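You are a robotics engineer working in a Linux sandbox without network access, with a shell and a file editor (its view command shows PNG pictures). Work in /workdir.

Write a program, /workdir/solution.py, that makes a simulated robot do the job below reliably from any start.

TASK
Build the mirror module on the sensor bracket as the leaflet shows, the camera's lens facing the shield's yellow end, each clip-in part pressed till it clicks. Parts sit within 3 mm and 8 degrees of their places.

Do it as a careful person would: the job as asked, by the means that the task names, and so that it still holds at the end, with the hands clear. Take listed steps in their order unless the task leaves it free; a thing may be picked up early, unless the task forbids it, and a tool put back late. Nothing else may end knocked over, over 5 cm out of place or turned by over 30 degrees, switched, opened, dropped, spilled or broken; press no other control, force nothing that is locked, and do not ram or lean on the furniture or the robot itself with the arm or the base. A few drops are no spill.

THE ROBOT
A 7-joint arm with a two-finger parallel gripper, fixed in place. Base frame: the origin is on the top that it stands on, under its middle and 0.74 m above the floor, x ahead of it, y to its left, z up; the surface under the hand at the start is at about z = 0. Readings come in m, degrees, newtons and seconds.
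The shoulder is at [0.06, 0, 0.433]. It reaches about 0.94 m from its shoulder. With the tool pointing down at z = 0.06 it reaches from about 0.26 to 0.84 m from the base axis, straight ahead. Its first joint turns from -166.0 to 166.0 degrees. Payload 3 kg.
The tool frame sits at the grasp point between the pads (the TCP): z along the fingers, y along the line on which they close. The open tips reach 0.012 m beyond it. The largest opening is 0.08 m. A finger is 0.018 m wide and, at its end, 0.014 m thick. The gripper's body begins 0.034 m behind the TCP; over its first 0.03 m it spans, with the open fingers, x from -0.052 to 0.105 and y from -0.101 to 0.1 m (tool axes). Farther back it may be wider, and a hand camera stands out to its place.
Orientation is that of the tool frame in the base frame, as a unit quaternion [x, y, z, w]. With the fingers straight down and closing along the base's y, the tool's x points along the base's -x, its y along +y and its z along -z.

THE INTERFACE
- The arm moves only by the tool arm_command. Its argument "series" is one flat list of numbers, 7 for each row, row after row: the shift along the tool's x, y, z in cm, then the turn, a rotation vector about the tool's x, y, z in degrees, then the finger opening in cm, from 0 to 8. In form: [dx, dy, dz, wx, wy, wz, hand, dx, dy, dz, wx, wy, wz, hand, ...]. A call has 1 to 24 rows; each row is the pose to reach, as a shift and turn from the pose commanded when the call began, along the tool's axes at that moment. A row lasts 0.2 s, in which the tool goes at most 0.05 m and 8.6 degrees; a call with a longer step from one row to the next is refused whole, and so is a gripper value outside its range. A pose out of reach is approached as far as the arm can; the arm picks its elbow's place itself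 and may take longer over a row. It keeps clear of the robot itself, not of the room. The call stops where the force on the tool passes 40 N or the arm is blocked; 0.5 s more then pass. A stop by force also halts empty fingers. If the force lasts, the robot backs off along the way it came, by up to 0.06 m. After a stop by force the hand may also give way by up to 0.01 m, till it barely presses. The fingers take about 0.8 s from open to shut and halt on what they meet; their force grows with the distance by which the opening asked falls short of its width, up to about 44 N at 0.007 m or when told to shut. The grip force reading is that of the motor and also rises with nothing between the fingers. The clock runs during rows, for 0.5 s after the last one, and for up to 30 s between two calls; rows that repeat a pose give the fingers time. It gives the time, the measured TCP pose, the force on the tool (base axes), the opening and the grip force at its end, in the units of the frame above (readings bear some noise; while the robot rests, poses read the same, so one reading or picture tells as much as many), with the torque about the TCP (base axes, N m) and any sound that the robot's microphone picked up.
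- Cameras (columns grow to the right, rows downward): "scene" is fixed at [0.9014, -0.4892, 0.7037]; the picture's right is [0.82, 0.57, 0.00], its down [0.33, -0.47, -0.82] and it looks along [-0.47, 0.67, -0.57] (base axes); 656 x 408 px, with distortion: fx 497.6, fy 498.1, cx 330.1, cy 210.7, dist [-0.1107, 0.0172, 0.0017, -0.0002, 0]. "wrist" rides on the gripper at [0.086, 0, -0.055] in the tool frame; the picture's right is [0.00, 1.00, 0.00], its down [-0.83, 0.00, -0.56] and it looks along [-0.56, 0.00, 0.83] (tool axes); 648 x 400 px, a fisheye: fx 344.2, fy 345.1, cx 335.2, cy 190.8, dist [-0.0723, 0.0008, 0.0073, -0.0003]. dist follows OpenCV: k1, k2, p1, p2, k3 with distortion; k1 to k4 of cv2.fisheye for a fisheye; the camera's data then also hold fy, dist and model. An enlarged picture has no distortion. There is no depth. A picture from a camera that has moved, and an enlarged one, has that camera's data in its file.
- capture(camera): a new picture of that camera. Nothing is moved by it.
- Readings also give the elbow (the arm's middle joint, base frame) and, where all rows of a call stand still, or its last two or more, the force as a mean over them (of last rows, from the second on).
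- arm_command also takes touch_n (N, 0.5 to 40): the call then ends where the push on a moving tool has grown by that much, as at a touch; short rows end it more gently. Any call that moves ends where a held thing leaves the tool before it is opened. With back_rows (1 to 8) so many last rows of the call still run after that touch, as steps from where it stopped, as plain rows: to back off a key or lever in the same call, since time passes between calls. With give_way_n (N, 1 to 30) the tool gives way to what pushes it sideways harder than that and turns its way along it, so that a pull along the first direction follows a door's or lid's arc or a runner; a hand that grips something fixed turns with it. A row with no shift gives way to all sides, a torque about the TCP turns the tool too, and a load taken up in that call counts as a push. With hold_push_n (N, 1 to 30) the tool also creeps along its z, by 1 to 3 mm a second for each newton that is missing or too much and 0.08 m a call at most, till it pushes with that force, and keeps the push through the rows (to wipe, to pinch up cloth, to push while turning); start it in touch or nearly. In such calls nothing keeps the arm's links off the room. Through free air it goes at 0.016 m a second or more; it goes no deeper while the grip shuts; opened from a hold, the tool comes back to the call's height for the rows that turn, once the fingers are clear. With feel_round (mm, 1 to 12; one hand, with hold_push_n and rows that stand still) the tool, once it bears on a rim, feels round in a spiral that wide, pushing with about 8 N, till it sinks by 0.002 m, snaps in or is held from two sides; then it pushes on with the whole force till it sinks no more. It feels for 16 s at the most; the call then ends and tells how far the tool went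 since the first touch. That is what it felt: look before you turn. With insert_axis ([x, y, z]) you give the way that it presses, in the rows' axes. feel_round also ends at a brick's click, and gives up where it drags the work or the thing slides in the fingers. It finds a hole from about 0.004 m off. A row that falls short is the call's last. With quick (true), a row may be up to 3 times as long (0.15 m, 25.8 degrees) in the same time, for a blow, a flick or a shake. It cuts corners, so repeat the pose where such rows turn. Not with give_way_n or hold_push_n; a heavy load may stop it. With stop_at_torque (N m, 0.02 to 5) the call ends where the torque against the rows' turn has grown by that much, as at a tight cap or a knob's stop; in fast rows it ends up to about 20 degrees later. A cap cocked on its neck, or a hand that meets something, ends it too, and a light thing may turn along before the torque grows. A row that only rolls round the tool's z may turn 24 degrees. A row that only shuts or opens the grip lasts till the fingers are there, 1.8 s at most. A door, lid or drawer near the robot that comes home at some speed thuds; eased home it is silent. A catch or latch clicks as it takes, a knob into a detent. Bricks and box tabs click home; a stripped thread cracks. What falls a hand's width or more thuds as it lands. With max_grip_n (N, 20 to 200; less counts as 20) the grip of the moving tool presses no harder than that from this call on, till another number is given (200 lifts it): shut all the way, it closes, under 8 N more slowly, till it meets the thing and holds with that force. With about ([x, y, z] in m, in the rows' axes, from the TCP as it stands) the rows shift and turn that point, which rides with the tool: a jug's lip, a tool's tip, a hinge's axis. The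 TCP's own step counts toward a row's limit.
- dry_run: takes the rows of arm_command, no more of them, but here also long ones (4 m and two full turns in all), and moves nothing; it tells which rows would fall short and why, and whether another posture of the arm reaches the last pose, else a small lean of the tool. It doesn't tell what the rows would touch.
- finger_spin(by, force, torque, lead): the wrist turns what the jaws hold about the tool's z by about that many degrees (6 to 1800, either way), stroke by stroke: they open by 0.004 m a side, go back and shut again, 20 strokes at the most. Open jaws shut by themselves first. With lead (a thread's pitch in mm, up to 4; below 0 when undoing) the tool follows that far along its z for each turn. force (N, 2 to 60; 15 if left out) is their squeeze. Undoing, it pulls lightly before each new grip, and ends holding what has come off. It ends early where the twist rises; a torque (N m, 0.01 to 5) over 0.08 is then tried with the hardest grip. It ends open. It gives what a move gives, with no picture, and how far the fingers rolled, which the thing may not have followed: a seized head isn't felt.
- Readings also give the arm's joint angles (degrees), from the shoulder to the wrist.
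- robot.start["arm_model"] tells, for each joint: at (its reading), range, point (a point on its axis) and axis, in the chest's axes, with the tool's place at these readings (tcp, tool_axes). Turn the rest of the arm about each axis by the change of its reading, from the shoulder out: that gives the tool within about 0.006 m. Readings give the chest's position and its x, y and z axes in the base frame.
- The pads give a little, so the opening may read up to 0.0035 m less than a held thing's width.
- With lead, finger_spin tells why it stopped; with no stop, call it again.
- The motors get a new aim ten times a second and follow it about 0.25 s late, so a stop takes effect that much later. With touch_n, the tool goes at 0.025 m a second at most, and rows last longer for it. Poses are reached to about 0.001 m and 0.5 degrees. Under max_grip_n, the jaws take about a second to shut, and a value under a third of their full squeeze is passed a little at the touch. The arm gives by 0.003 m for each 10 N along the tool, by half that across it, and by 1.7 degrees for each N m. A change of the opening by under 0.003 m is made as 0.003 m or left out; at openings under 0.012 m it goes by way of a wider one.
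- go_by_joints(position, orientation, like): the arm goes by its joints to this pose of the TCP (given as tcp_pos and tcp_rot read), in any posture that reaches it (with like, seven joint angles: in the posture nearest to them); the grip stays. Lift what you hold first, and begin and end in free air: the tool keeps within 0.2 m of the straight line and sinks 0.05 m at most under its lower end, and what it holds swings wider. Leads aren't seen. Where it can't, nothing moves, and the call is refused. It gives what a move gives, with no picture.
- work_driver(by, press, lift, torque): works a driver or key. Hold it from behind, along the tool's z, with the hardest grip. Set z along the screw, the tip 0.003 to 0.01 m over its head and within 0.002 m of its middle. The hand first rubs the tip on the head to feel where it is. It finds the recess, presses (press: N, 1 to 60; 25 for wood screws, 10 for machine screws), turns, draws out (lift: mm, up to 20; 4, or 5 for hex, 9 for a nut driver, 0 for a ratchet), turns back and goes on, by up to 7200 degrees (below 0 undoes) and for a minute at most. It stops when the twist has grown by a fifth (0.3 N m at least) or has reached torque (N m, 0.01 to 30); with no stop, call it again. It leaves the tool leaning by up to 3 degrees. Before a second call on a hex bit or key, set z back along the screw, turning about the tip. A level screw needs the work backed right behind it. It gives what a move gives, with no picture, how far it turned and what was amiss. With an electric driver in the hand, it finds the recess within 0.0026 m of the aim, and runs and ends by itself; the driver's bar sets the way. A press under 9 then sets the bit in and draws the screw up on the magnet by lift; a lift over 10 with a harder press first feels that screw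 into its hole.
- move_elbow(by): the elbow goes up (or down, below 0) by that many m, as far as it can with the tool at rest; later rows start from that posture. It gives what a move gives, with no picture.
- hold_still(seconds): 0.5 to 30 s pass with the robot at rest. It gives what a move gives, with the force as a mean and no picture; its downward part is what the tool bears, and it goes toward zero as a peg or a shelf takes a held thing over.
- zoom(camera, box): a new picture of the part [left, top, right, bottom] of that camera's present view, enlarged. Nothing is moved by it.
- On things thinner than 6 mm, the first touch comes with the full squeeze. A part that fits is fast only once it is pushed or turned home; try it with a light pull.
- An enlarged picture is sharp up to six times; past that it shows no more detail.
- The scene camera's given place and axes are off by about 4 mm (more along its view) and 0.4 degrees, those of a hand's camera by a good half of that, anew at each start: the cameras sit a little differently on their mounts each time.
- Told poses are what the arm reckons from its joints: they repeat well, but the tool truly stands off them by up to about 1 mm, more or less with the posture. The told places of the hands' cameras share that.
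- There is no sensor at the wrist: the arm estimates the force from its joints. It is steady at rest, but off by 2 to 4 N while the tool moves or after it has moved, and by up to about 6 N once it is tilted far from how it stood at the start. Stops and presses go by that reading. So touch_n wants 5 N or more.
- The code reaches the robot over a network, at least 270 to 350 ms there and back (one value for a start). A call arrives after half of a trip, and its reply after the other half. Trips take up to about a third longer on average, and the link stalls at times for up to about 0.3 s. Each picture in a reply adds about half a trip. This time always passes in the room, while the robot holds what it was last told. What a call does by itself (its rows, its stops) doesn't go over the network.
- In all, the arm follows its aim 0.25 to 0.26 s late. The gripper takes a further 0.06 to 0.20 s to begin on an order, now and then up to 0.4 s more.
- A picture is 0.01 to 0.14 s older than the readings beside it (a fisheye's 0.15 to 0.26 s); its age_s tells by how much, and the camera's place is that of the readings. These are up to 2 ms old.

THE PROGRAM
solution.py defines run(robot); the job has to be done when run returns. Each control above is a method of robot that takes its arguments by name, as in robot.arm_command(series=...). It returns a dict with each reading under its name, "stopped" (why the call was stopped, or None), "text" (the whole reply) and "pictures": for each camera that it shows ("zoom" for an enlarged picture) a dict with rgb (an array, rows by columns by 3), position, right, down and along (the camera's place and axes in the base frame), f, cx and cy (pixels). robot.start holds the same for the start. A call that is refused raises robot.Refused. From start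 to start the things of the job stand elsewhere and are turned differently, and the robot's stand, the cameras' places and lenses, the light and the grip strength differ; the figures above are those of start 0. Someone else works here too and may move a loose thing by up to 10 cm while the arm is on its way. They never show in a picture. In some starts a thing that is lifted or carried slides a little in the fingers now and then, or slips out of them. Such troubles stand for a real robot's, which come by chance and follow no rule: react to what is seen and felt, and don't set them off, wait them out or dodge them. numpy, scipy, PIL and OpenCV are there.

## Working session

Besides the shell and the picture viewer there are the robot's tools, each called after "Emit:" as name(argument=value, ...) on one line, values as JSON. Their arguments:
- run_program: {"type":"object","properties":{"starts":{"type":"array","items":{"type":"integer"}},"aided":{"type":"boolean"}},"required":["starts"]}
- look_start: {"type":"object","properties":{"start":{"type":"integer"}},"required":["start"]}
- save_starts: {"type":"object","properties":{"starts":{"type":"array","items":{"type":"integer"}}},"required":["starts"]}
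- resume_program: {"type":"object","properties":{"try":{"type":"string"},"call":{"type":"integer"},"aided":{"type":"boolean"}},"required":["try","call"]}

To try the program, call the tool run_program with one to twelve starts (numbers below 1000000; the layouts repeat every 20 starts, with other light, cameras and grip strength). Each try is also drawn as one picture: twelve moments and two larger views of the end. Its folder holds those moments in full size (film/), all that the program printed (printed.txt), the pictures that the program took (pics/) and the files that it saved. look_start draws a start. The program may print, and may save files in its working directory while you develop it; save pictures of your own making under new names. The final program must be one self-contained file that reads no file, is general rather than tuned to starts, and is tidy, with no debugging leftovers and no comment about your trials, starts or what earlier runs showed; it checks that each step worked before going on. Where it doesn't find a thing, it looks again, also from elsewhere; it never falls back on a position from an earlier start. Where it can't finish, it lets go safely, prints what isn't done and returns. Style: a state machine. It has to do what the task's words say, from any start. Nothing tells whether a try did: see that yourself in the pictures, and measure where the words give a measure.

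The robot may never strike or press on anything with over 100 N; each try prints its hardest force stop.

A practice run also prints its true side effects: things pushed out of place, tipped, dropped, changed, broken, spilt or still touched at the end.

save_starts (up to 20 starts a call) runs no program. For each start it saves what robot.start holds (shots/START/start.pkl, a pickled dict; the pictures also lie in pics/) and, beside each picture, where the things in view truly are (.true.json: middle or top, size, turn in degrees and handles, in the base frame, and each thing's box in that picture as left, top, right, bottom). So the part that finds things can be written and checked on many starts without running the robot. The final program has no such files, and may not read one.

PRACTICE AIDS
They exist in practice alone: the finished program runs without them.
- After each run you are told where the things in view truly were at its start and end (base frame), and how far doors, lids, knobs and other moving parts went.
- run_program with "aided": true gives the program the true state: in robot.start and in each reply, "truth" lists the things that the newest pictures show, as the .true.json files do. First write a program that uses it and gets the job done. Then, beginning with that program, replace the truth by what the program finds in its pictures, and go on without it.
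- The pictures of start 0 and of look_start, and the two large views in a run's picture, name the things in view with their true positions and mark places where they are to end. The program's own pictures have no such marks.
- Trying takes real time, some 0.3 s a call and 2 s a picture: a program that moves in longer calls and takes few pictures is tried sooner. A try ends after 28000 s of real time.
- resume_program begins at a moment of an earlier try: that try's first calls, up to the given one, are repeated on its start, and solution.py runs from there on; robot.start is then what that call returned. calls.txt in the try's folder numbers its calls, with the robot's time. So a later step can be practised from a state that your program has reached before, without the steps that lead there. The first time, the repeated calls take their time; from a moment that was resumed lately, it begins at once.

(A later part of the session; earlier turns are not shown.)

```bash
cd /workdir && cat src/47_hunt.py src/50_arm.py src/55_room.py
```

```text
# ------------------------------------------------------------------- finding a part that has fallen

BINS, STROKES = 8, 48       # directions into which edges are sorted; points of an outline
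WINDOW = 12                 # an outline lies within so many cells of its middle
QUARTERS = poses(np.zeros((24, 3)), Rotation.create_group("O").as_matrix())

Fit = namedtuple("Fit", "evidence share where")


def globe(half_turns):
    """Directions, twelve degrees apart, on so many half turns of a sphere (none: on a meridian)."""
    found = []
    for polar in np.radians(np.arange(0, 181, 12)):
        count = max(round(15 * half_turns * np.sin(polar)), 1)
        found += [(np.sin(polar) * np.cos(way), np.sin(polar) * np.sin(way), np.cos(polar))
                  for way in np.arange(count) * np.pi * half_turns / count]
    return np.array(found)


def bin_of(directions):
    return np.rint(np.arctan2(directions[..., 1], directions[..., 0]) * BINS / np.pi).astype(int) % BINS


class Traces:
    """What a picture shows that the known things, (shape, pose), don't account for."""

    def __init__(self, view, things, tone):
        self.view, self.things = view, things
        smooth, du, dv = view.slopes(0.9)
        sharpness = np.hypot(du, dv) - np.hypot(*view.slopes(2.0)[1:])
        channel = np.argmax(sharpness, axis=2)[..., None]
        du, dv, sharpness = (np.take_along_axis(image, channel, 2)[..., 0] * 1e4 / (smooth.mean(axis=2) + 40)
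                             for image in (du, dv, sharpness))
        edges = (cv2.Canny(du.astype(np.int16), dv.astype(np.int16), 130, 260, L2gradient=True) > 0) & (sharpness > 90)
        ways = bin_of(np.stack([-dv, du], axis=-1))
        known = np.zeros((BINS, *edges.shape), np.uint8)
        for k, (shape, where) in enumerate(things):
            local = inverse(view.camera) @ where
            index = Sight(view, shape, lambda _: local, things[:k] + things[k + 1:]).in_sight(None, 9999)
            ends = [view.pixels(apply(local, shape.points[index] + side * shape.tangents[index])) for side in (-MM, MM)]
            for a, b, way in zip(*np.rint(ends).astype(int), bin_of(ends[1] - ends[0])):
                cv2.line(known[way], a, b, 1, 3)
        near = [[(way + turn_) % BINS for turn_ in (-1, 0, 1)] for way in range(BINS)]
        fresh = np.array([edges & (ways == way) & ~known[near[way]].any(axis=0) for way in range(BINS)])
        self.edges = fresh.any(axis=0).astype(np.float32)
        self.distances = np.array([cv2.distanceTransform(np.uint8(~fresh[bins].any(axis=0)), cv2.DIST_L2, 3) for bins in near])
        self.tone = tones_of(smooth, np.percentile(smooth[::4, ::4], 70, axis=(0, 1)))[tone]

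    def scale(self, point):
        """Pixels to a metre at a point."""
        return self.view.focal[0] / apply(inverse(self.view.camera), point)[2]

    def promise(self, spots, size):
        """How much the picture looks like a part of this size at each spot."""
        blur = 0.55 * size * self.scale(spots.mean(axis=0))
        edges, tone = (cv2.GaussianBlur(image, (0, 0), blur) for image in (self.edges, self.tone))
        pixels = self.view.project(spots)
        shown = self.view.shows(pixels)
        u, v = (pixels * shown[:, None]).astype(int).T
        return np.where(shown, (edges * blur)[v, u] * (0.1 + np.sqrt(tone[v, u])), 0.05)

    def strokes(self, outlines, rotations, places):
        """Pixels and direction bins of the part's outline, in each of these poses of its middle."""
        points, tangents = outlines(rotations, self.view.camera[:3, 3] - places.mean(axis=0))
        pixels = self.view.project(points + places[:, None])
        return pixels, bin_of(self.view.project(points + places[:, None] + MM * tangents) - pixels)

    def scores(self, outlines, rotations, places, tolerance):
        """For each pose, the share of the outline that has edges near it."""
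        pixels, ways = self.strokes(outlines, rotations, places)
        shown = self.view.shows(pixels)
        u, v = np.rint(pixels * shown[:, None]).astype(int).T
        apart = self.distances[ways, v, u] / max(tolerance * self.scale(places[0]), 1.5)
        return np.where(shown, np.exp(-apart**2), 0.3).reshape(-1, STROKES).mean(axis=1)

    def all_scores(self, outlines, rotations, spots, cell):
        """The same, coarsely, for every rotation at every one of some spots that are close together."""
        middle = spots.mean(axis=0)
        origin, stride, side = self.view.project(middle)[0], cell * self.scale(middle), 2 * WINDOW + 1
        pixels, ways = self.strokes(outlines, rotations, middle[None])
        u, v = (np.clip(np.rint((pixels - origin) / stride), -WINDOW, WINDOW).astype(int) + WINDOW).T
        templates = csr_matrix((np.full(len(ways), 1 / STROKES, np.float32), (ways * side + v) * side + u,
                                np.arange(0, len(ways) + 1, STROKES)), (len(rotations), BINS * side**2))
        shifts, which = np.unique(np.rint((self.view.project(spots) - origin) / stride), axis=0, return_inverse=True)
        window = np.stack(np.meshgrid(*[np.arange(-WINDOW, WINDOW + 1)] * 2), axis=-1).reshape(-1, 1, 2)
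        apart = np.vstack([sample(distance, origin + stride * (window + shifts)) for distance in self.distances]) / stride
        return np.ascontiguousarray((templates @ np.exp(-apart**2).astype(np.float32)).T)[which.ravel()]


def outlines_of(shape):
    """A function that gives points and tangents of the shape's outline, for rotations and a way to the eye."""
    ways = globe(2)
    table = [shape.outline_from(shape.middle + way) for way in ways]
    table = np.array([index[np.linspace(0, len(index) - 1, STROKES).astype(int)] for index in table])

    def outlines(rotations, to_eye):
        index = table[np.argmax(to_eye @ rotations @ ways.T, axis=1)]
        return [vectors[index] @ rotations.transpose(0, 2, 1) for vectors in (shape.points - shape.middle, shape.tangents)]
    return outlines


def polish(traces, outlines, rotations, places, cell):
    """Moves each of many poses of a part's middle, by ever smaller steps, to where its outline fits best."""
    chance, brood = np.random.default_rng(0), 20
    for scale in 0.78**np.arange(8):
        steps = chance.normal(size=(brood, 6)) * scale * np.repeat([0.5 * cell, 4], 3) * (np.arange(brood) > 0)[:, None]
        turns = Rotation.from_rotvec(steps[:, 3:], degrees=True).as_matrix()
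        rotations, places = (rotations[:, None] @ turns).reshape(-1, 3, 3), (places[:, None] + steps[:, :3]).reshape(-1, 3)
        scores = sum(trace.scores(outlines, rotations, places, cell * scale) for trace in traces).reshape(-1, brood)
        order = np.argsort(-scores.max(axis=1))[:max(len(scores) * 3 // 4, 24)]
        best = order * brood + np.argmax(scores[order], axis=1)
        rotations, places = rotations[best], places[best]
    return poses(places, rotations)


def fit_anyhow(traces, shape, start):
    """Fit of a part that may be a little off in every way."""
    middle = pose(apply(start, shape.middle))

    def placer(view):
        back = inverse(view.camera) @ middle
        return lambda values: back @ nudge(values) @ inverse(middle) @ start

    sights = [Sight(trace.view, shape, placer(trace.view), trace.things) for trace in traces]
    values, share = settle(sights, np.zeros(6), (4, 4, 4, 6, 6, 6), (shape.size * 30, 0.5, 0.3, 0.2))
    count = sum(len(sight.in_sight(values, 9999)) for sight in sights)
    return Fit((share - 0.3) * count, share, middle @ nudge(values) @ inverse(middle) @ start)


def best_of(traces, kind, middles, most):
    """The best fit from the first few different ones of these poses of the part's middle."""
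    tried = []
    for guess in middles @ pose(-kind.shape.middle):
        if len(tried) < most and not any(kind.alike(guess, other, kind.shape.size / 5, 15) for other in tried):
            tried.append(guess)
    fits = [fit_anyhow(traces, kind.shape, guess) for guess in tried]
    if VERBOSE: print("   ", (middles[0, :3, 3] * 1000).round(), " ".join(f"{f.share:.2f}/{f.evidence:.0f}" for f in fits))  #dbg
    return max(fits, key=first)


def hunt(traces, kind, middle, radius, things, expected=None):
    """The best fit of a part that lies within `radius` of a point, in any way, on whatever is there."""
    shape, cell = kind.shape, kind.shape.size / 8
    across, up = np.arange(-radius - cell, radius + cell, cell), np.arange(np.min(shape.high - shape.low) / 2 - cell, 0.11, cell)
    spots = middle * [1, 1, 0] + np.stack(np.meshgrid(across, across, up), axis=-1).reshape(-1, 3)
    room = spots[:, 2].copy()
    for other, where in things:
        room = np.minimum(room, other.distance(apply(inverse(where), spots), 0 * room, shape.size))
    spots = spots[(room > 0) & (room < shape.size)]
    promise = np.prod([trace.promise(spots, shape.size) for trace in traces], axis=0)
    tilts = [Rotation.align_vectors([UP], [way])[0].as_matrix() for way in globe(0 if kind.round else 2 / len(kind.turns))]
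    rotations = np.array([turn([0, 0, yaw]) @ tilt for tilt in tilts for yaw in range(0, 360, 12)])
    lowest = np.min(rotations[:, 2] @ (shape.hull - shape.middle).T, axis=1)
    outlines = outlines_of(shape)
    fits = [] if expected is None else [fit_anyhow(traces, shape, expected)]
    while len(fits) < 8 and promise.any() and not any(fit.share > 0.6 for fit in fits):
        apart = np.abs((spots - spots[np.argmax(promise)]) * [1, 1, 0.7]).max(axis=1) / cell
        near = spots[apart < 6.5]
        promise *= ramp(apart, 6.5, 14)
        scores = sum(trace.all_scores(outlines, rotations, near, cell) for trace in traces)
        scores[near[:, 2:] + lowest < -1.5 * cell] = 0
        order = np.argsort(-scores.max(axis=0))[:160]
        fits.append(best_of(traces, kind, polish(traces, outlines, rotations[order], near[np.argmax(scores[:, order], axis=0)], cell), 3))
    turned = max(fits, key=first).where @ pose(shape.middle) @ QUARTERS
    return max(*fits, best_of(traces, kind, polish(traces, outlines, turned[:, :3, :3], turned[:, :3, 3], cell), 8), key=first)
VERBOSE = False  #dbg


# ----------------------------------------------------------------------------------- kinematics

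class Kinematics:
    """The arm's model, for many postures at once."""

    def __init__(self, start):
        model = start["arm_model"]
        chest = pose(start["chest position"], np.transpose(start["chest axes"]))
        self.at = np.array(model["at"], float)
        self.low, self.high = np.array(model["range"], float).T + [[2.5], [-2.5]]
        self.pivots = apply(chest, model["point"])
        self.axes = unit(model["axis"]) @ chest[:3, :3].T
        self.tool = chest @ pose(model["tcp"], Rotation.from_matrix(np.transpose(model["tool_axes"])).as_matrix())
        self.shoulder = self.pivots[1]
        self.crosses = np.cross(np.eye(3), self.axes[:, None])

    def forward(self, joints):
        """Poses of the tool, and the places and directions of the joints' axes."""
        angles = np.radians(joints - self.at)[:, :, None, None]
        turns = np.eye(3) + np.sin(angles) * self.crosses + (1 - np.cos(angles)) * (self.crosses @ self.crosses)
        rotation, shift = np.eye(3)[None], np.zeros((len(joints), 3))
        pivots, axes = [], []
        for k in range(7):
            pivots.append(rotation @ self.pivots[k] + shift)
            rotation = rotation @ turns[:, k]
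            shift = pivots[k] - rotation @ self.pivots[k]
            axes.append(rotation @ self.axes[k])
        return poses(shift, rotation) @ self.tool, np.stack(pivots, axis=1), np.stack(axes, axis=1)

    def plain_postures(self, tools, swivel=0):
        """First guesses, with the elbow up or swung aside by `swivel`."""
        wrist = tools[:, :3, 3] - 0.21 * tools[:, :3, 2] - self.shoulder
        bearing = np.degrees(np.arctan2(wrist[:, 1], wrist[:, 0]))
        lean = np.interp(np.hypot(wrist[:, 0], wrist[:, 1]), [0.2, 0.75], [-10, 60])
        bend = np.interp(lean, [-10, 60], [165, 60])
        roll = wrap(bearing - np.degrees(np.arctan2(-tools[:, 0, 1], tools[:, 1, 1])) + 45) - 45
        zero = np.zeros(len(tools))
        guess = np.c_[bearing - swivel, lean + abs(swivel) / 2, zero + swivel, bend, zero, 180 - lean - bend, roll]
        return np.clip(guess, self.low, self.high)

    def solve(self, tools, guess, rounds=24):
        """Joint angles near `guess` that put the tool at these poses, and which of them do."""
        joints = np.array(np.broadcast_to(guess, (len(tools), 7)), float)
        busy, done = np.arange(len(tools)), np.zeros(len(tools), bool)
        for _ in range(rounds):
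            now, pivots, axes = self.forward(joints[busy])
            swing = Rotation.from_matrix(tools[busy, :3, :3] @ now[:, :3, :3].transpose(0, 2, 1)).as_rotvec()
            miss = np.c_[tools[busy, :3, 3] - now[:, :3, 3], 0.2 * swing]
            done[busy] = np.linalg.norm(miss, axis=1) < 0.3 * MM
            left = ~done[busy]
            if not left.any():
                break
            rates = np.concatenate([np.cross(axes, now[:, None, :3, 3] - pivots), 0.2 * axes], axis=2)[left]
            busy, miss = busy[left], miss[left, :, None]
            room = np.minimum(joints[busy] - self.low, self.high - joints[busy])
            outward = (rates @ miss)[..., 0] * (joints[busy] - (self.low + self.high) / 2) > 0
            weighted = rates * np.where(outward, np.clip(room / 25, 0.001, 1), 1)[..., None]
            damping = (1e-5 + 0.1 * np.sum(miss**2, axis=1, keepdims=True)) * np.eye(6)
            step = weighted @ np.linalg.solve(rates.transpose(0, 2, 1) @ weighted + damping, miss)
            joints[busy] = np.clip(joints[busy] + np.degrees(step[..., 0]), self.low, self.high)
        return joints, done

    def strain(self, joints):
        """Grows as joints near their limits and as the elbow leaves its plain place."""
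        room = np.minimum(joints - self.low, self.high - joints)
        stretch = np.maximum(50 - joints[:, 3], 0) / 15
        return np.sum(np.maximum(1 - room / 15, 0)**2, axis=1) + stretch**2 + (joints[:, 2] / 90)**2


# ----------------------------------------------------------------------- keeping clear of things

PALM = MM * np.vstack([
    lattice((-21, -102, -35), (21, 102, -63), 21), lattice((-31, -102, -72), (31, 102, -106), 35),
    lattice((-53, -20, -46), (-53, 20, -82), 20), lattice((-44, -44, -112), (44, 88, -150), 44),
    apply(pose((95.5, 0, -66.5)) @ about_y(-34), lattice((-13, -13, -12), (13, 13, 12), 26)),
    apply(pose((58, 0, -84)) @ about_y(-23), lattice((-28, -9, -9), (28, 9, 9), 28))])
FINGER = MM * np.vstack([lattice((-9, 0, -6), (9, 14, 12), 9), lattice((-9, 11, -15), (9, 20, -15), 9),
                         lattice((-9, 11, -24), (9, 25, -24), 14)])
JAW = Shape([prism(oblong(20, 15, at=(0, 7)), -7, 12.5), np.vstack([level(oblong(23, 9, at=(0, 11)), -6), level(oblong(24, 26, at=(0, 14)), -35)])], step=50)
HOUSING = Shape([block(44, 210, -110, -33)], step=50)
NEAR = 0.02                 # clearances beyond this all count the same

STAND = Shape([block(346, 343, 70, 100, at=(-27, 41.5)), prism(circle(128, facets=12), 0, 70),
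               block(250, 230, 100, 240, 70, at=(30, 0)), prism(circle(35, (-160, 170), facets=8), 100, 1400)], step=50)
COLUMN = Shape([prism(circle(80, (60, 0), facets=12), 240, 520)], step=50)
WALL = Shape([block(4000, 200, 0, 2000, at=(0, 520))], step=500)


def hand_points(tools, openings):
    """Points of the hand at these poses and openings, and the margin that each wants."""
    one = FINGER + np.broadcast_to(openings, len(tools))[:, None, None] * [0, 0.5, 0]
    local = np.concatenate([np.broadcast_to(PALM, (len(tools), *PALM.shape)), one, one * [1, -1, 1]], axis=1)
    return apply(tools, local), np.r_[np.full(len(PALM), 1.5 * MM), np.zeros(2 * len(FINGER))]


def hand_shapes(tool, opening):
    """What of the hand stands in its own camera's way, as (shape, pose)."""
    return [(HOUSING, tool), *[(JAW, tool @ about_z(side) @ pose((0, opening / 2, 0))) for side in (0, 180)]]


def link_points(pivots):
    """Balls along the arm, from the elbow to the hand."""
    elbow, wrist, flange = pivots[:, 3], pivots[:, 5], pivots[:, 6]
    forearm = [elbow + (wrist - elbow) * share for share in np.linspace(0, 1, 7)]
    axis = unit(np.cross(np.cross(flange - wrist, wrist - elbow), flange - wrist))
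    return np.stack([*forearm, flange, flange + 0.05 * axis, flange - 0.05 * axis], axis=1), \
        np.array([0.085, 0.08, 0.075, 0.075, 0.08, 0.085, 0.075, 0.06, 0.055, 0.055])


def skin(shape):
    """A few points along a shape's edges."""
    return shape.points[::max(1, len(shape.points) // 110)]


class Room:
    """Everything that the arm has to keep clear of, as far as it is known."""

    def __init__(self, parts):
        self.parts = parts
        self.bracket = self.leaflet = self.bench = None
        self.floor = 0.28           # the hand stays above this while it isn't known what stands below

    def furniture(self):
        """(shape, pose, margin) of what is fixed."""
        fixed = [(STAND, np.eye(4), 4), (BRACKET, self.bracket, 0.6), (LEAFLET, self.leaflet, 10), (WALL, self.bracket, 10)]
        return [(shape, where, margin * MM) for shape, where, margin in fixed if where is not None]

    def things(self, but=None):
        """The same with all known parts but one."""
        return self.furniture() + [(part.kind.shape, part.where, (0.6 if part.seated else 2) * MM)
                                   for part in self.parts if part is not but and part.where is not None]

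    def shapes(self, but=None):
        return [(shape, where) for shape, where, _ in self.things(but) if shape is not WALL] + [(COLUMN, np.eye(4))]

    def clearance(self, points, radii, things, table=True):
        """For each set of balls, the room left between it and these things."""
        flat, radii = points.reshape(-1, 3), np.broadcast_to(radii, points.shape[:2]).ravel()
        out = np.minimum(flat[:, 2] - radii - self.floor, NEAR) if table else np.full(len(flat), NEAR)
        low, high = flat.min(axis=0, initial=9), flat.max(axis=0, initial=-9)
        for shape, where, margin in things:
            corners = apply(where, shape.hull)
            reach = radii.max(initial=0) + margin + NEAR
            if np.all((corners.min(axis=0) - reach < high) & (corners.max(axis=0) + reach > low)):
                near = np.flatnonzero(flat[:, 2] - radii < corners[:, 2].max() + margin + NEAR)
                apart = shape.distance(apply(inverse(where), flat[near]), radii[near] + margin, NEAR)
                out[near] = np.minimum(out[near], apart)
        if table and self.bench is not None:
            out = np.minimum(out, self.bench.from_cartons(flat) - radii)
        return out.reshape(points.shape[:2]).min(axis=1)

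    def for_hand(self, tools, openings, things):
        return self.clearance(*hand_points(tools, openings), [*things, (COLUMN, np.eye(4), 0)])

    def for_links(self, pivots, things):
        return self.clearance(*link_points(pivots), things)
```

```bash
cd /workdir && cat src/60_plan.py src/62_route.py src/70_robot.py
```

```text
# --------------------------------------------------------------------------- grips and set-downs

PLAY = 9 * MM               # the jaws open by this much more than a part's width
SEAT_PLAY = 6 * MM          # the same at a seat
WAY = 0.07                  # length of the straight way to and from a part
FAIR, REGRIP = 3.0, 3.0     # the cost of a move that is good enough, and that of changing the grip


Stop = namedtuple("Stop", "where tool way joints seat")


class Station(namedtuple("Station", "tools costs ways joints")):
    """How each of some grips serves a part at one place: the tool's pose, what it costs (infinite
    if it doesn't do), the straight way out from there, and the arm's posture at that way's end."""

    @classmethod
    def cheapest(cls, stations):
        """For each grip, the best of some stations."""
        best = np.argmin([station.costs for station in stations], axis=0)
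        return cls(*(np.array(column)[best, np.arange(len(best))] for column in zip(*stations)))

    def stop(self, grips, index, seat=False):
        tool = self.tools[index]
        return Stop(tool @ inverse(grips.tools[index]), tool, self.ways[index], self.joints[index], seat)


class Move(namedtuple("Move", "cost width span pick put")):
    """A part is taken at one stop and put at the other; with no width, it is dragged there."""

    def grip(self, tool):
        return Grips.listed([(tool, self.width, self.span, 0)])


class Planner:
    """Chooses how to take a part and where to put it next."""

    def __init__(self, model, room):
        self.model, self.room = model, room
        self.refused = []

    def postures(self, tools):
        joints, done = self.model.solve(tools, self.model.plain_postures(tools))
        for swivel in (60, -60):
            joints[~done], done[~done] = self.model.solve(tools[~done], self.model.plain_postures(tools[~done], swivel))
        return joints, done

    def station(self, part, where, grips, seat=False, lifted=True):
        room, tools, openings = self.room, where @ grips.tools, grips.spans + (SEAT_PLAY if seat else PLAY)
        station = Station(tools, np.full(len(tools), np.inf), np.zeros((len(tools), 3)), np.zeros((len(tools), 7)))
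        others = room.things(but=part)
        things = [*others, (part.kind.shape, where, 0)]
        lean = lean_of(tools)
        lever = np.linalg.norm(apply(grips.tools, [[0, 0, PAD]])[:, 0, :2], axis=1)
        index = np.flatnonzero(((lean < 50) & (lever < part.kind.lever) if seat else lean < 68) & ~self.was_refused(tools))
        index = index[apply(tools[index], FINGER)[..., 2].min(axis=1, initial=1) > 1.5 * MM]
        tight = np.zeros(len(tools))
        tight[index] = room.for_hand(tools[index], openings[index], others)
        index = index[tight[index] > 0]
        low = np.zeros((len(tools), 7))
        low[index], done = self.postures(tools[index])
        index = index[done]
        index = index[room.for_links(self.model.forward(low[index])[1], others) > 0]
        outward = unit((where[:3, 3] - self.model.shoulder) * [1, 1, 0])
        ways = [UP] if seat else [-tools[:, :3, 2], UP, unit(outward + 0.5 * UP)]
        for rank, way in enumerate(ways):
            way = WAY * np.broadcast_to(way, (len(tools), 3))
            left = index[np.isinf(station.costs[index])]
            for share in (0, 0.12, 0.25, 0.45, 0.7, 1):
                shifts = poses(share * way[left])
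                clear = room.for_hand(shifts @ tools[left], openings[left], things) > 0
                if share and lifted and not seat:
                    clear &= room.clearance(apply(shifts @ where, skin(part.kind.shape)), 0, others, False) > -1.5 * MM
                left = left[clear]
            high, done = self.model.solve(poses(way[left]) @ tools[left], low[left])
            done &= np.abs(high - low[left]).max(axis=1, initial=0) < 35
            left, high = left[done], high[done]
            station.ways[left], station.joints[left] = way[left], high
            station.costs[left] = ((lean[left] / (20 if seat else 32))**2 + 0.5 * rank + self.model.strain(low[left])
                                   + 0.5 * self.model.strain(high) + 0.6 * (1 - tight[left] / NEAR)**4)
        return station

    def was_refused(self, tools):
        out = np.zeros(len(tools), bool)
        for tool in self.refused:
            out |= np.all(np.abs(tools - tool)[:, :3] < [0.06, 0.06, 0.06, 0.006], axis=(1, 2))
        return out

    def any_way_round(self, part, where, grips, seat=False):
        """The station for the best of the ways round that the part fits.  Like grips are tried once."""
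        count = len(part.kind.turns)
        tools = np.concatenate([way_round @ grips.tools for way_round in part.kind.turns])
        keys = np.rint(tools[:, :3] * [100, 100, 100, 5000] + 0.23).astype(int).reshape(len(tools), -1)
        _, once, same = np.unique(keys, axis=0, return_index=True, return_inverse=True)
        joint = self.station(part, where, Grips(tools[once], None, np.tile(grips.spans, count)[once], None), seat)
        return Station.cheapest([Station(*(column[index] for column in joint)) for index in same.reshape(count, -1)])

    def eased(self, part, where, grips, angle):
        """The station for letting a part go while it still stands on an edge, so that the hand leans less."""
        shape, tools = part.kind.shape, where @ grips.tools
        middle = apply(where, shape.middle)
        axes = unit(np.cross(tools[:, :3, 2], -UP))
        tilts = [Rotation.from_rotvec(axes * angle * share, degrees=True).as_matrix() for share in (1, 1.5, 1.7)]
        heights = [-np.min(tilt[:, 2] @ (apply(where, shape.hull) - middle).T, axis=1) for tilt in tilts]
        tilted = poses(middle * [1, 1, 0] + heights[0][:, None] * UP, tilts[0]) @ pose(-middle) @ tools
        tilted[(lean_of(tools) < 40) | (heights[2] < heights[1])] = np.eye(4)        # needless, or it would topple
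        station = self.station(part, where, grips._replace(tools=inverse(where) @ tilted))
        return station._replace(costs=station.costs + angle / 10)

    def free_spots(self, part):
        """Two points on bare bench, in easy reach, with room for the part."""
        spots = self.room.bench.bare_spots(part.kind.radius + 0.02)
        reach = np.linalg.norm((spots - self.model.shoulder)[:, :2], axis=1)
        spots, reach = spots[np.abs(reach - 0.5) < 0.2], reach[np.abs(reach - 0.5) < 0.2]
        apart = np.full(len(spots), 0.25)
        for shape, where, _ in self.room.things(but=part):
            apart = np.minimum(apart, shape.distance(apply(inverse(where), spots + 0.01 * UP), 0 * apart, 0.25))
        apart -= part.kind.radius
        costs = (np.abs(reach - 0.48) * 3 + np.linalg.norm((spots - self.room.bracket[:3, 3])[:, :2], axis=1)
                 + 8 * np.maximum(0.08 - apart, 0) + np.where(apart > 0.012, 0, np.inf))
        for _ in range(2):
            if np.isfinite(costs).any():
                spot = spots[np.argmin(costs)]
                costs[np.linalg.norm(spots - spot, axis=1) < 0.12] = np.inf
                yield pose(spot) @ about_z(np.degrees(np.arctan2(*(spot - self.model.shoulder)[1::-1])))

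    def put_station(self, part, where, grips):
        plain = self.station(part, where, grips)
        return plain, Station.cheapest([plain, *(self.eased(part, where, grips, angle) for angle in (12, 24) if part.fallen)])

    def next_move(self, part, seat, held=None):
        """The best way to bring the part to its seat or, where no one grip does that, to a place
        on the bench from which it can get there.  `held` is the grip of a part in the hand."""
        kind = part.kind
        grips, rests = (kind.all_grips, kind.all_rests) if part.fallen else (kind.grips, kind.rests)
        now = held or grips
        pick = None if held else self.any_way_round(part, part.where, grips)
        taking = now.costs + (0 if held else pick.costs)
        if np.isinf(taking).all():
            return None
        seating = self.any_way_round(part, seat, grips, True)
        firsts = [self.any_way_round(part, seat, held, True) if held else seating]
        totals = taking + firsts[0].costs[None]
        picks, puts = [], []
        for spot, rest in itertools.product(self.free_spots(part), rests):
            if totals.min() < (FAIR if not picks else FAIR + REGRIP + 1 if len(picks) % (8 * len(rests)) else np.inf):
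                break
            for where in (spot @ about_z(yaw) @ rest for yaw in range(0, 360, 45)):
                again, put = self.put_station(part, where, grips)
                picks.append(again.costs + grips.costs)
                puts.append(put.costs)
                firsts.append(self.put_station(part, where, held)[1] if held else put)
            onward = direct = REGRIP + np.min(picks + seating.costs, axis=1)
            for _ in range(2):
                leaving = np.min(0.5 * np.array(puts) + onward[:, None], axis=0)
                onward = np.minimum(direct, REGRIP + np.min(0.5 * np.array(picks) + leaving, axis=1))
            totals = np.vstack([totals[:1], 0.5 * (taking + [put.costs for put in firsts[1:]]) + onward[:, None]])
        place, index = np.unravel_index(np.argmin(totals), totals.shape)
        if np.isinf(totals[place, index]):
            return None
        return Move(totals[place, index], now.widths[index], now.spans[index], pick and pick.stop(now, index),
                    firsts[place].stop(now, index, place == 0))

    def anywhere(self, part, held):
        """A stop on the bench for a held part, whichever way up that leaves it."""
        in_hand = inverse(held.tools[0])
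        for spot, lift, yaw in itertools.product(self.free_spots(part), (0, 0.005, 0.012), range(0, 360, 45)):
            where = spot @ about_z(yaw) @ pose((0, 0, lift)) @ part.kind.resting(DOWN @ in_hand)
            station = self.station(part, where, held)
            if np.isfinite(station.costs[0]):
                return station.stop(held, 0)
        return None

    def awkwardness(self, part, where):
        """Grows as a part lies too near or too far, or close to other things."""
        reach = np.linalg.norm((apply(where, part.kind.shape.middle) - self.model.shoulder)[:2])
        cost = 30 * max(abs(reach - 0.5) - 0.16, 0)
        for shape, place, _ in self.room.things(but=part):
            points = apply(inverse(place) @ where, skin(part.kind.shape))
            cost += (1 - shape.distance(points, np.zeros(len(points)), 0.06).min() / 0.06)**2
        return cost

    def touches(self, part):
        """Poses of the shut fingers just over the part, as grips."""
        shape, back = part.kind.shape, inverse(part.where)
        top, length = apply(part.where, shape.hull)[:, 2].max() + 2.5 * MM, np.argmax(shape.high - shape.low)
        found = []
        for share, yaw, pitch in itertools.product((0, 0.4, -0.4, 0.75, -0.75), range(0, 360, 10), range(-56, 57, 8)):
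            spot = apply(part.where, shape.middle + share * (shape.high - shape.middle) * np.eye(3)[length])
            edge = pose((9 * MM * np.sign(pitch), 0, -12 * MM))
            tool = pose((*spot[:2], top)) @ about_z(yaw) @ DOWN @ about_y(pitch) @ edge
            found.append((back @ tool, 0, -PLAY, 3 * abs(share)))
        return Grips.listed(found)

    def drag_move(self, part):
        """The best way to draw a part over the bench, by the fingertips, to a handier place."""
        grips, others = self.touches(part), self.room.things(but=part)
        start = self.station(part, part.where, grips, lifted=False)
        order = np.argsort(start.costs + grips.costs)[:np.isfinite(start.costs).sum()][:150]
        spots = self.room.bench.bare_spots(0.03)
        shifts = [length * turn([0, 0, way])[:, 0] for way in range(0, 360, 15) for length in (0.04, 0.07, 0.1)]
        shifts.sort(key=lambda shift: self.awkwardness(part, pose(shift) @ part.where) + 3 * np.linalg.norm(shift))
        lying = apply(part.where, skin(part.kind.shape))
        room = min(self.room.clearance(lying[None], 0, others, False)[0], 4 * MM) - MM
        for shift in shifts[:40] if len(order) else ():
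            steps = poses(np.linspace(0.125, 1, 8)[:, None] * shift)
            end = apply(steps[-1] @ part.where, part.kind.shape.middle)
            if (self.room.clearance(apply(steps, lying), 0, others, False).min() < room
                    or np.linalg.norm((spots - end)[:, :2], axis=1).min() > 0.03):
                continue
            index, joints = order, start.joints[order]
            for step in steps[[0, 2, 4, 7]]:
                tools = step @ start.tools[index]
                joints, done = self.model.solve(tools, joints)
                done &= self.room.for_hand(tools, 0, others) > 0
                done &= self.room.for_links(self.model.forward(joints)[1], others) > 0
                index, joints = index[done], joints[done]
            if len(index):
                pick = start.stop(grips, index[0])
                put = pick._replace(where=steps[-1] @ pick.where, tool=steps[-1] @ pick.tool)
                return Move(start.costs[index[0]], 0, -PLAY, pick, put)
        return None


# ------------------------------------------------------------------------------- ways through air

LEVERS = np.radians([0.6, 0.6, 0.45, 0.45, 0.25, 0.25, 0.12])       # travel of the hand for a degree
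BERTH = 0.014               # room kept in passing


class Router:
    """Finds postures to go through, and postures to look from."""

    def __init__(self, planner):
        self.planner, self.model, self.room = planner, planner.model, planner.room

    def room_at(self, joints, opening, load=None):
        """Clearance of the arm in these postures; `load` is (part, its pose in the tool's frame)."""
        tools, pivots, _ = self.model.forward(joints)
        things = self.room.things(but=load and load[0])
        room = np.minimum(self.room.for_hand(tools, opening, things), self.room.for_links(pivots, things))
        if load:
            points = apply(tools @ load[1], skin(load[0].kind.shape))
            room = np.minimum(room, self.room.clearance(points, 0, [*things, (COLUMN, np.eye(4), 0)]))
        return room

    def waypoints(self, ends):
        """Postures above both ends and above the way between them."""
        seeds = np.array([ends[0], ends[1], *[ends[0] + (ends[1] - ends[0]) * share for share in (0.3, 0.7)]])
        tools, starts = [], []
        for seed, tool in zip(seeds, self.model.forward(seeds)[0]):
            out = (tool[:3, 3] - self.model.shoulder) * [1, 1, 0]
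            reach = np.linalg.norm(out)
            for rise in (0.04, 0.1, 0.18, 0.3):
                for wanted in {np.clip(reach, 0.27, 0.75), np.clip(reach, 0.36, 0.6), 0.4}:
                    tools.append(pose(unit(out) * (wanted - reach) + rise * UP) @ tool)
                    starts.append(seed)
        joints, done = self.model.solve(np.array(tools), np.array(starts))
        return joints[done]

    def route(self, start, goal, opening, load=None, shun=()):
        """The shortest chain of postures whose links are clear, or None."""
        nodes = np.vstack([start, goal, self.waypoints([start, goal])])
        room = self.room_at(nodes, opening, load)
        keep = (room > BERTH) | (np.arange(len(nodes)) < 2)
        nodes, room = nodes[keep], np.minimum(room[keep], BERTH)
        lengths = np.linalg.norm((nodes[:, None] - nodes) * LEVERS, axis=2) + 0.06
        for a, b in shun:
            at = [np.argmin(np.abs(nodes - end).sum(axis=1)) for end in (a, b)]
            lengths[at[0], at[1]] = np.inf
        clear = set()
        for _ in range(250):
            before = dijkstra(lengths, indices=0, return_predecessors=True)[1]
            if before[1] < 0:
                break
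            chain = [1]
            while chain[0]:
                chain.insert(0, before[chain[0]])
            for a, b in zip(chain, chain[1:]):
                if (a, b) not in clear:
                    travel = np.abs(nodes[b] - nodes[a]) @ LEVERS
                    shares = np.linspace(0, 1, int(travel / 0.022) + 3)
                    wanted = np.minimum(*[room[end] + 0.12 * np.maximum(travel * away - 0.08, 0)
                                          for end, away in ((a, shares), (b, 1 - shares))])
                    found = self.room_at(nodes[a] + shares[:, None] * (nodes[b] - nodes[a]), opening, load)
                    if np.any(found < np.minimum(wanted, BERTH) - MM):
                        lengths[a, b] = np.inf
                        break
                    clear.add((a, b))
            else:
                return nodes[chain]
        return None

    def viewpoints(self, target, distance, joints, camera, headings=range(0, 360, 20), slant=0):
        """Postures, best first, in which the camera (its pose in the tool's frame) faces `target`."""
        choices = np.array(list(itertools.product(headings, (-15, 0, 15, 30, 45), (0.85, 1, 1.2))))
        tools = np.array([pose(target) @ about_z(heading) @ about_y(-tilt) @ DOWN @ about_z(90)
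                          @ pose((0, 0, -distance * scale)) @ about_x(-5) @ inverse(camera)
                          for heading, tilt, scale in choices])
        postures, done = self.planner.postures(tools)
        done[done] = self.room_at(postures[done], 0.08) > BERTH
        eyes, aim = (tools @ camera)[:, :3, 3], target + 0.015 * UP
        for shape, where, _ in [*self.room.furniture(), (COLUMN, np.eye(4), 0)]:
            done &= ~shape.hides(apply(inverse(where), eyes), apply(inverse(where), aim)) | (shape is BRACKET)
        costs = (((choices[:, 1] - slant) / 25)**2 + 3 * np.abs(choices[:, 2] - 1) + self.model.strain(postures)
                 + 1.5 * np.linalg.norm((postures - joints) * LEVERS, axis=1))
        return postures[done][np.argsort(costs[done])]


# ------------------------------------------------------------------------------ moving and looking

GIVE = np.array([0.1, 0.1, 0.3]) * MM           # how far the arm yields to a newton, in the base's axes


class Arm:
    """The robot's controls, in poses, with its latest readings."""

    def __init__(self, robot):
        self.robot, self.model = robot, Kinematics(robot.start)
        self.opening = robot.start["grip_width"]
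        self.clicks = 0             # clips heard to snap shut, less those heard to pop open
        self.read(robot.start)

    def read(self, reply):
        self.tool = pose(reply["tcp_pos"], Rotation.from_quat(reply["tcp_rot"]).as_matrix())
        self.joints, self.width = np.array(reply["joint angles"]), reply["grip_width"]
        self.force = np.array(reply["contact_force"])
        heard = "".join(line for line in reply["text"].splitlines() if line.startswith("heard"))
        self.clicks += heard.count("snap") - heard.count("pop")
        self.stopped = reply["stopped"]
        return self.stopped is None

    def rows(self, steps, **options):
        series = [float(value) for step in steps for value in (*step, np.clip(self.opening * 100, 0, 8))]
        return self.read(self.robot.arm_command(series=series, **options))

    def line(self, goal, stride=0.02, **options):
        """Goes straight to a pose.  Tells whether it went there without a stop."""
        while True:
            change = inverse(self.tool) @ goal
            distance, angle = gap(self.tool, goal)
            count = int(max(distance / stride, angle / 6)) + 1
            shares = np.minimum(np.arange(1, min(count + 4, 24) + 1) / count, 1)        # the last rows let it settle
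            if not self.rows(shares[:, None] * np.r_[change[:3, 3] * 100, turn_of(change)], **options):
                return False
            if count <= 21 or gap(self.tool, goal)[0] > distance - stride:
                return gap(self.tool, goal)[0] < 0.004

    def jaws(self, opening):
        if abs(opening - self.opening) > 0.5 * MM:
            self.opening = opening
            self.rows(np.zeros((1, 6)))

    def bear(self, force):
        """Shifts the aim so that the tool, which is in touch with something, bears about this force."""
        shift = self.tool[:3, :3].T @ ((self.force - force) * GIVE)
        self.rows(np.minimum(np.arange(1, 7) / 3, 1)[:, None] * np.r_[shift * 100, 0, 0, 0])

    def pushing(self, force, way):
        """Options that keep up a push along a direction of the base frame."""
        return {"hold_push_n": force, "insert_axis": (self.tool[:3, :3].T @ way).tolist()}

    def swing(self, joints):
        """Goes to a posture in legs so short that each keeps to the straight line between the angles."""
        start = self.joints
        legs = int(np.max(np.abs(joints - start) / [55, 55, 60, 70, 80, 80, 120])) + 1
        postures = start + np.arange(1, legs + 1)[:, None] / legs * (joints - start)
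        for posture, tool in zip(postures, self.model.forward(postures)[0]):
            turned = Rotation.from_matrix(tool[:3, :3]).as_quat()
            reply = self.robot.go_by_joints(position=tool[:3, 3].tolist(), orientation=turned.tolist(), like=posture.tolist())
            if not self.read(reply):
                return False
        return True

    def settle(self):
        self.read(self.robot.hold_still(seconds=0.5))


class Eyes:
    """The hand's camera."""

    def __init__(self, robot, arm):
        self.robot, self.arm = robot, arm
        self.lens = View(robot.start["pictures"]["wrist"])
        self.place = inverse(arm.tool) @ self.lens.told         # in the tool's frame, as told
        self.mount = np.eye(4)

    def hand(self):
        return hand_shapes(self.arm.tool, self.arm.width)

    def scene(self):
        return View(self.robot.capture(camera="scene")["pictures"]["scene"])

    def on_hand(self, picture):
        """The camera's told place and the tool's differ by an offset, so the place is taken from the tool."""
        axes = np.array([picture["right"], picture["down"], picture["along"]]).T
        return View({**picture, "position": self.arm.tool[:3, 3] - axes @ inverse(self.place)[:3, 3]}, self.mount)

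    def wide(self):
        return self.on_hand(self.robot.capture(camera="wrist")["pictures"]["wrist"])

    def close(self, points):
        """An enlarged picture that takes in these points."""
        pixels = self.lens.pixels(apply(inverse(self.arm.tool @ self.place @ self.mount), points))
        size = np.array(self.lens.rgb.shape[1::-1])
        low, high = np.clip([pixels.min(axis=0), pixels.max(axis=0)], 0, size)
        half = np.clip(np.max(high - low) / 2 + 8, 56, size[1] / 2)
        middle = np.clip((low + high) / 2, half, size - half)
        box = np.clip(np.r_[middle - half, middle + half], 0, np.tile(size, 2))
        return self.on_hand(self.robot.zoom(camera="wrist", box=box.tolist())["pictures"]["zoom"])
```

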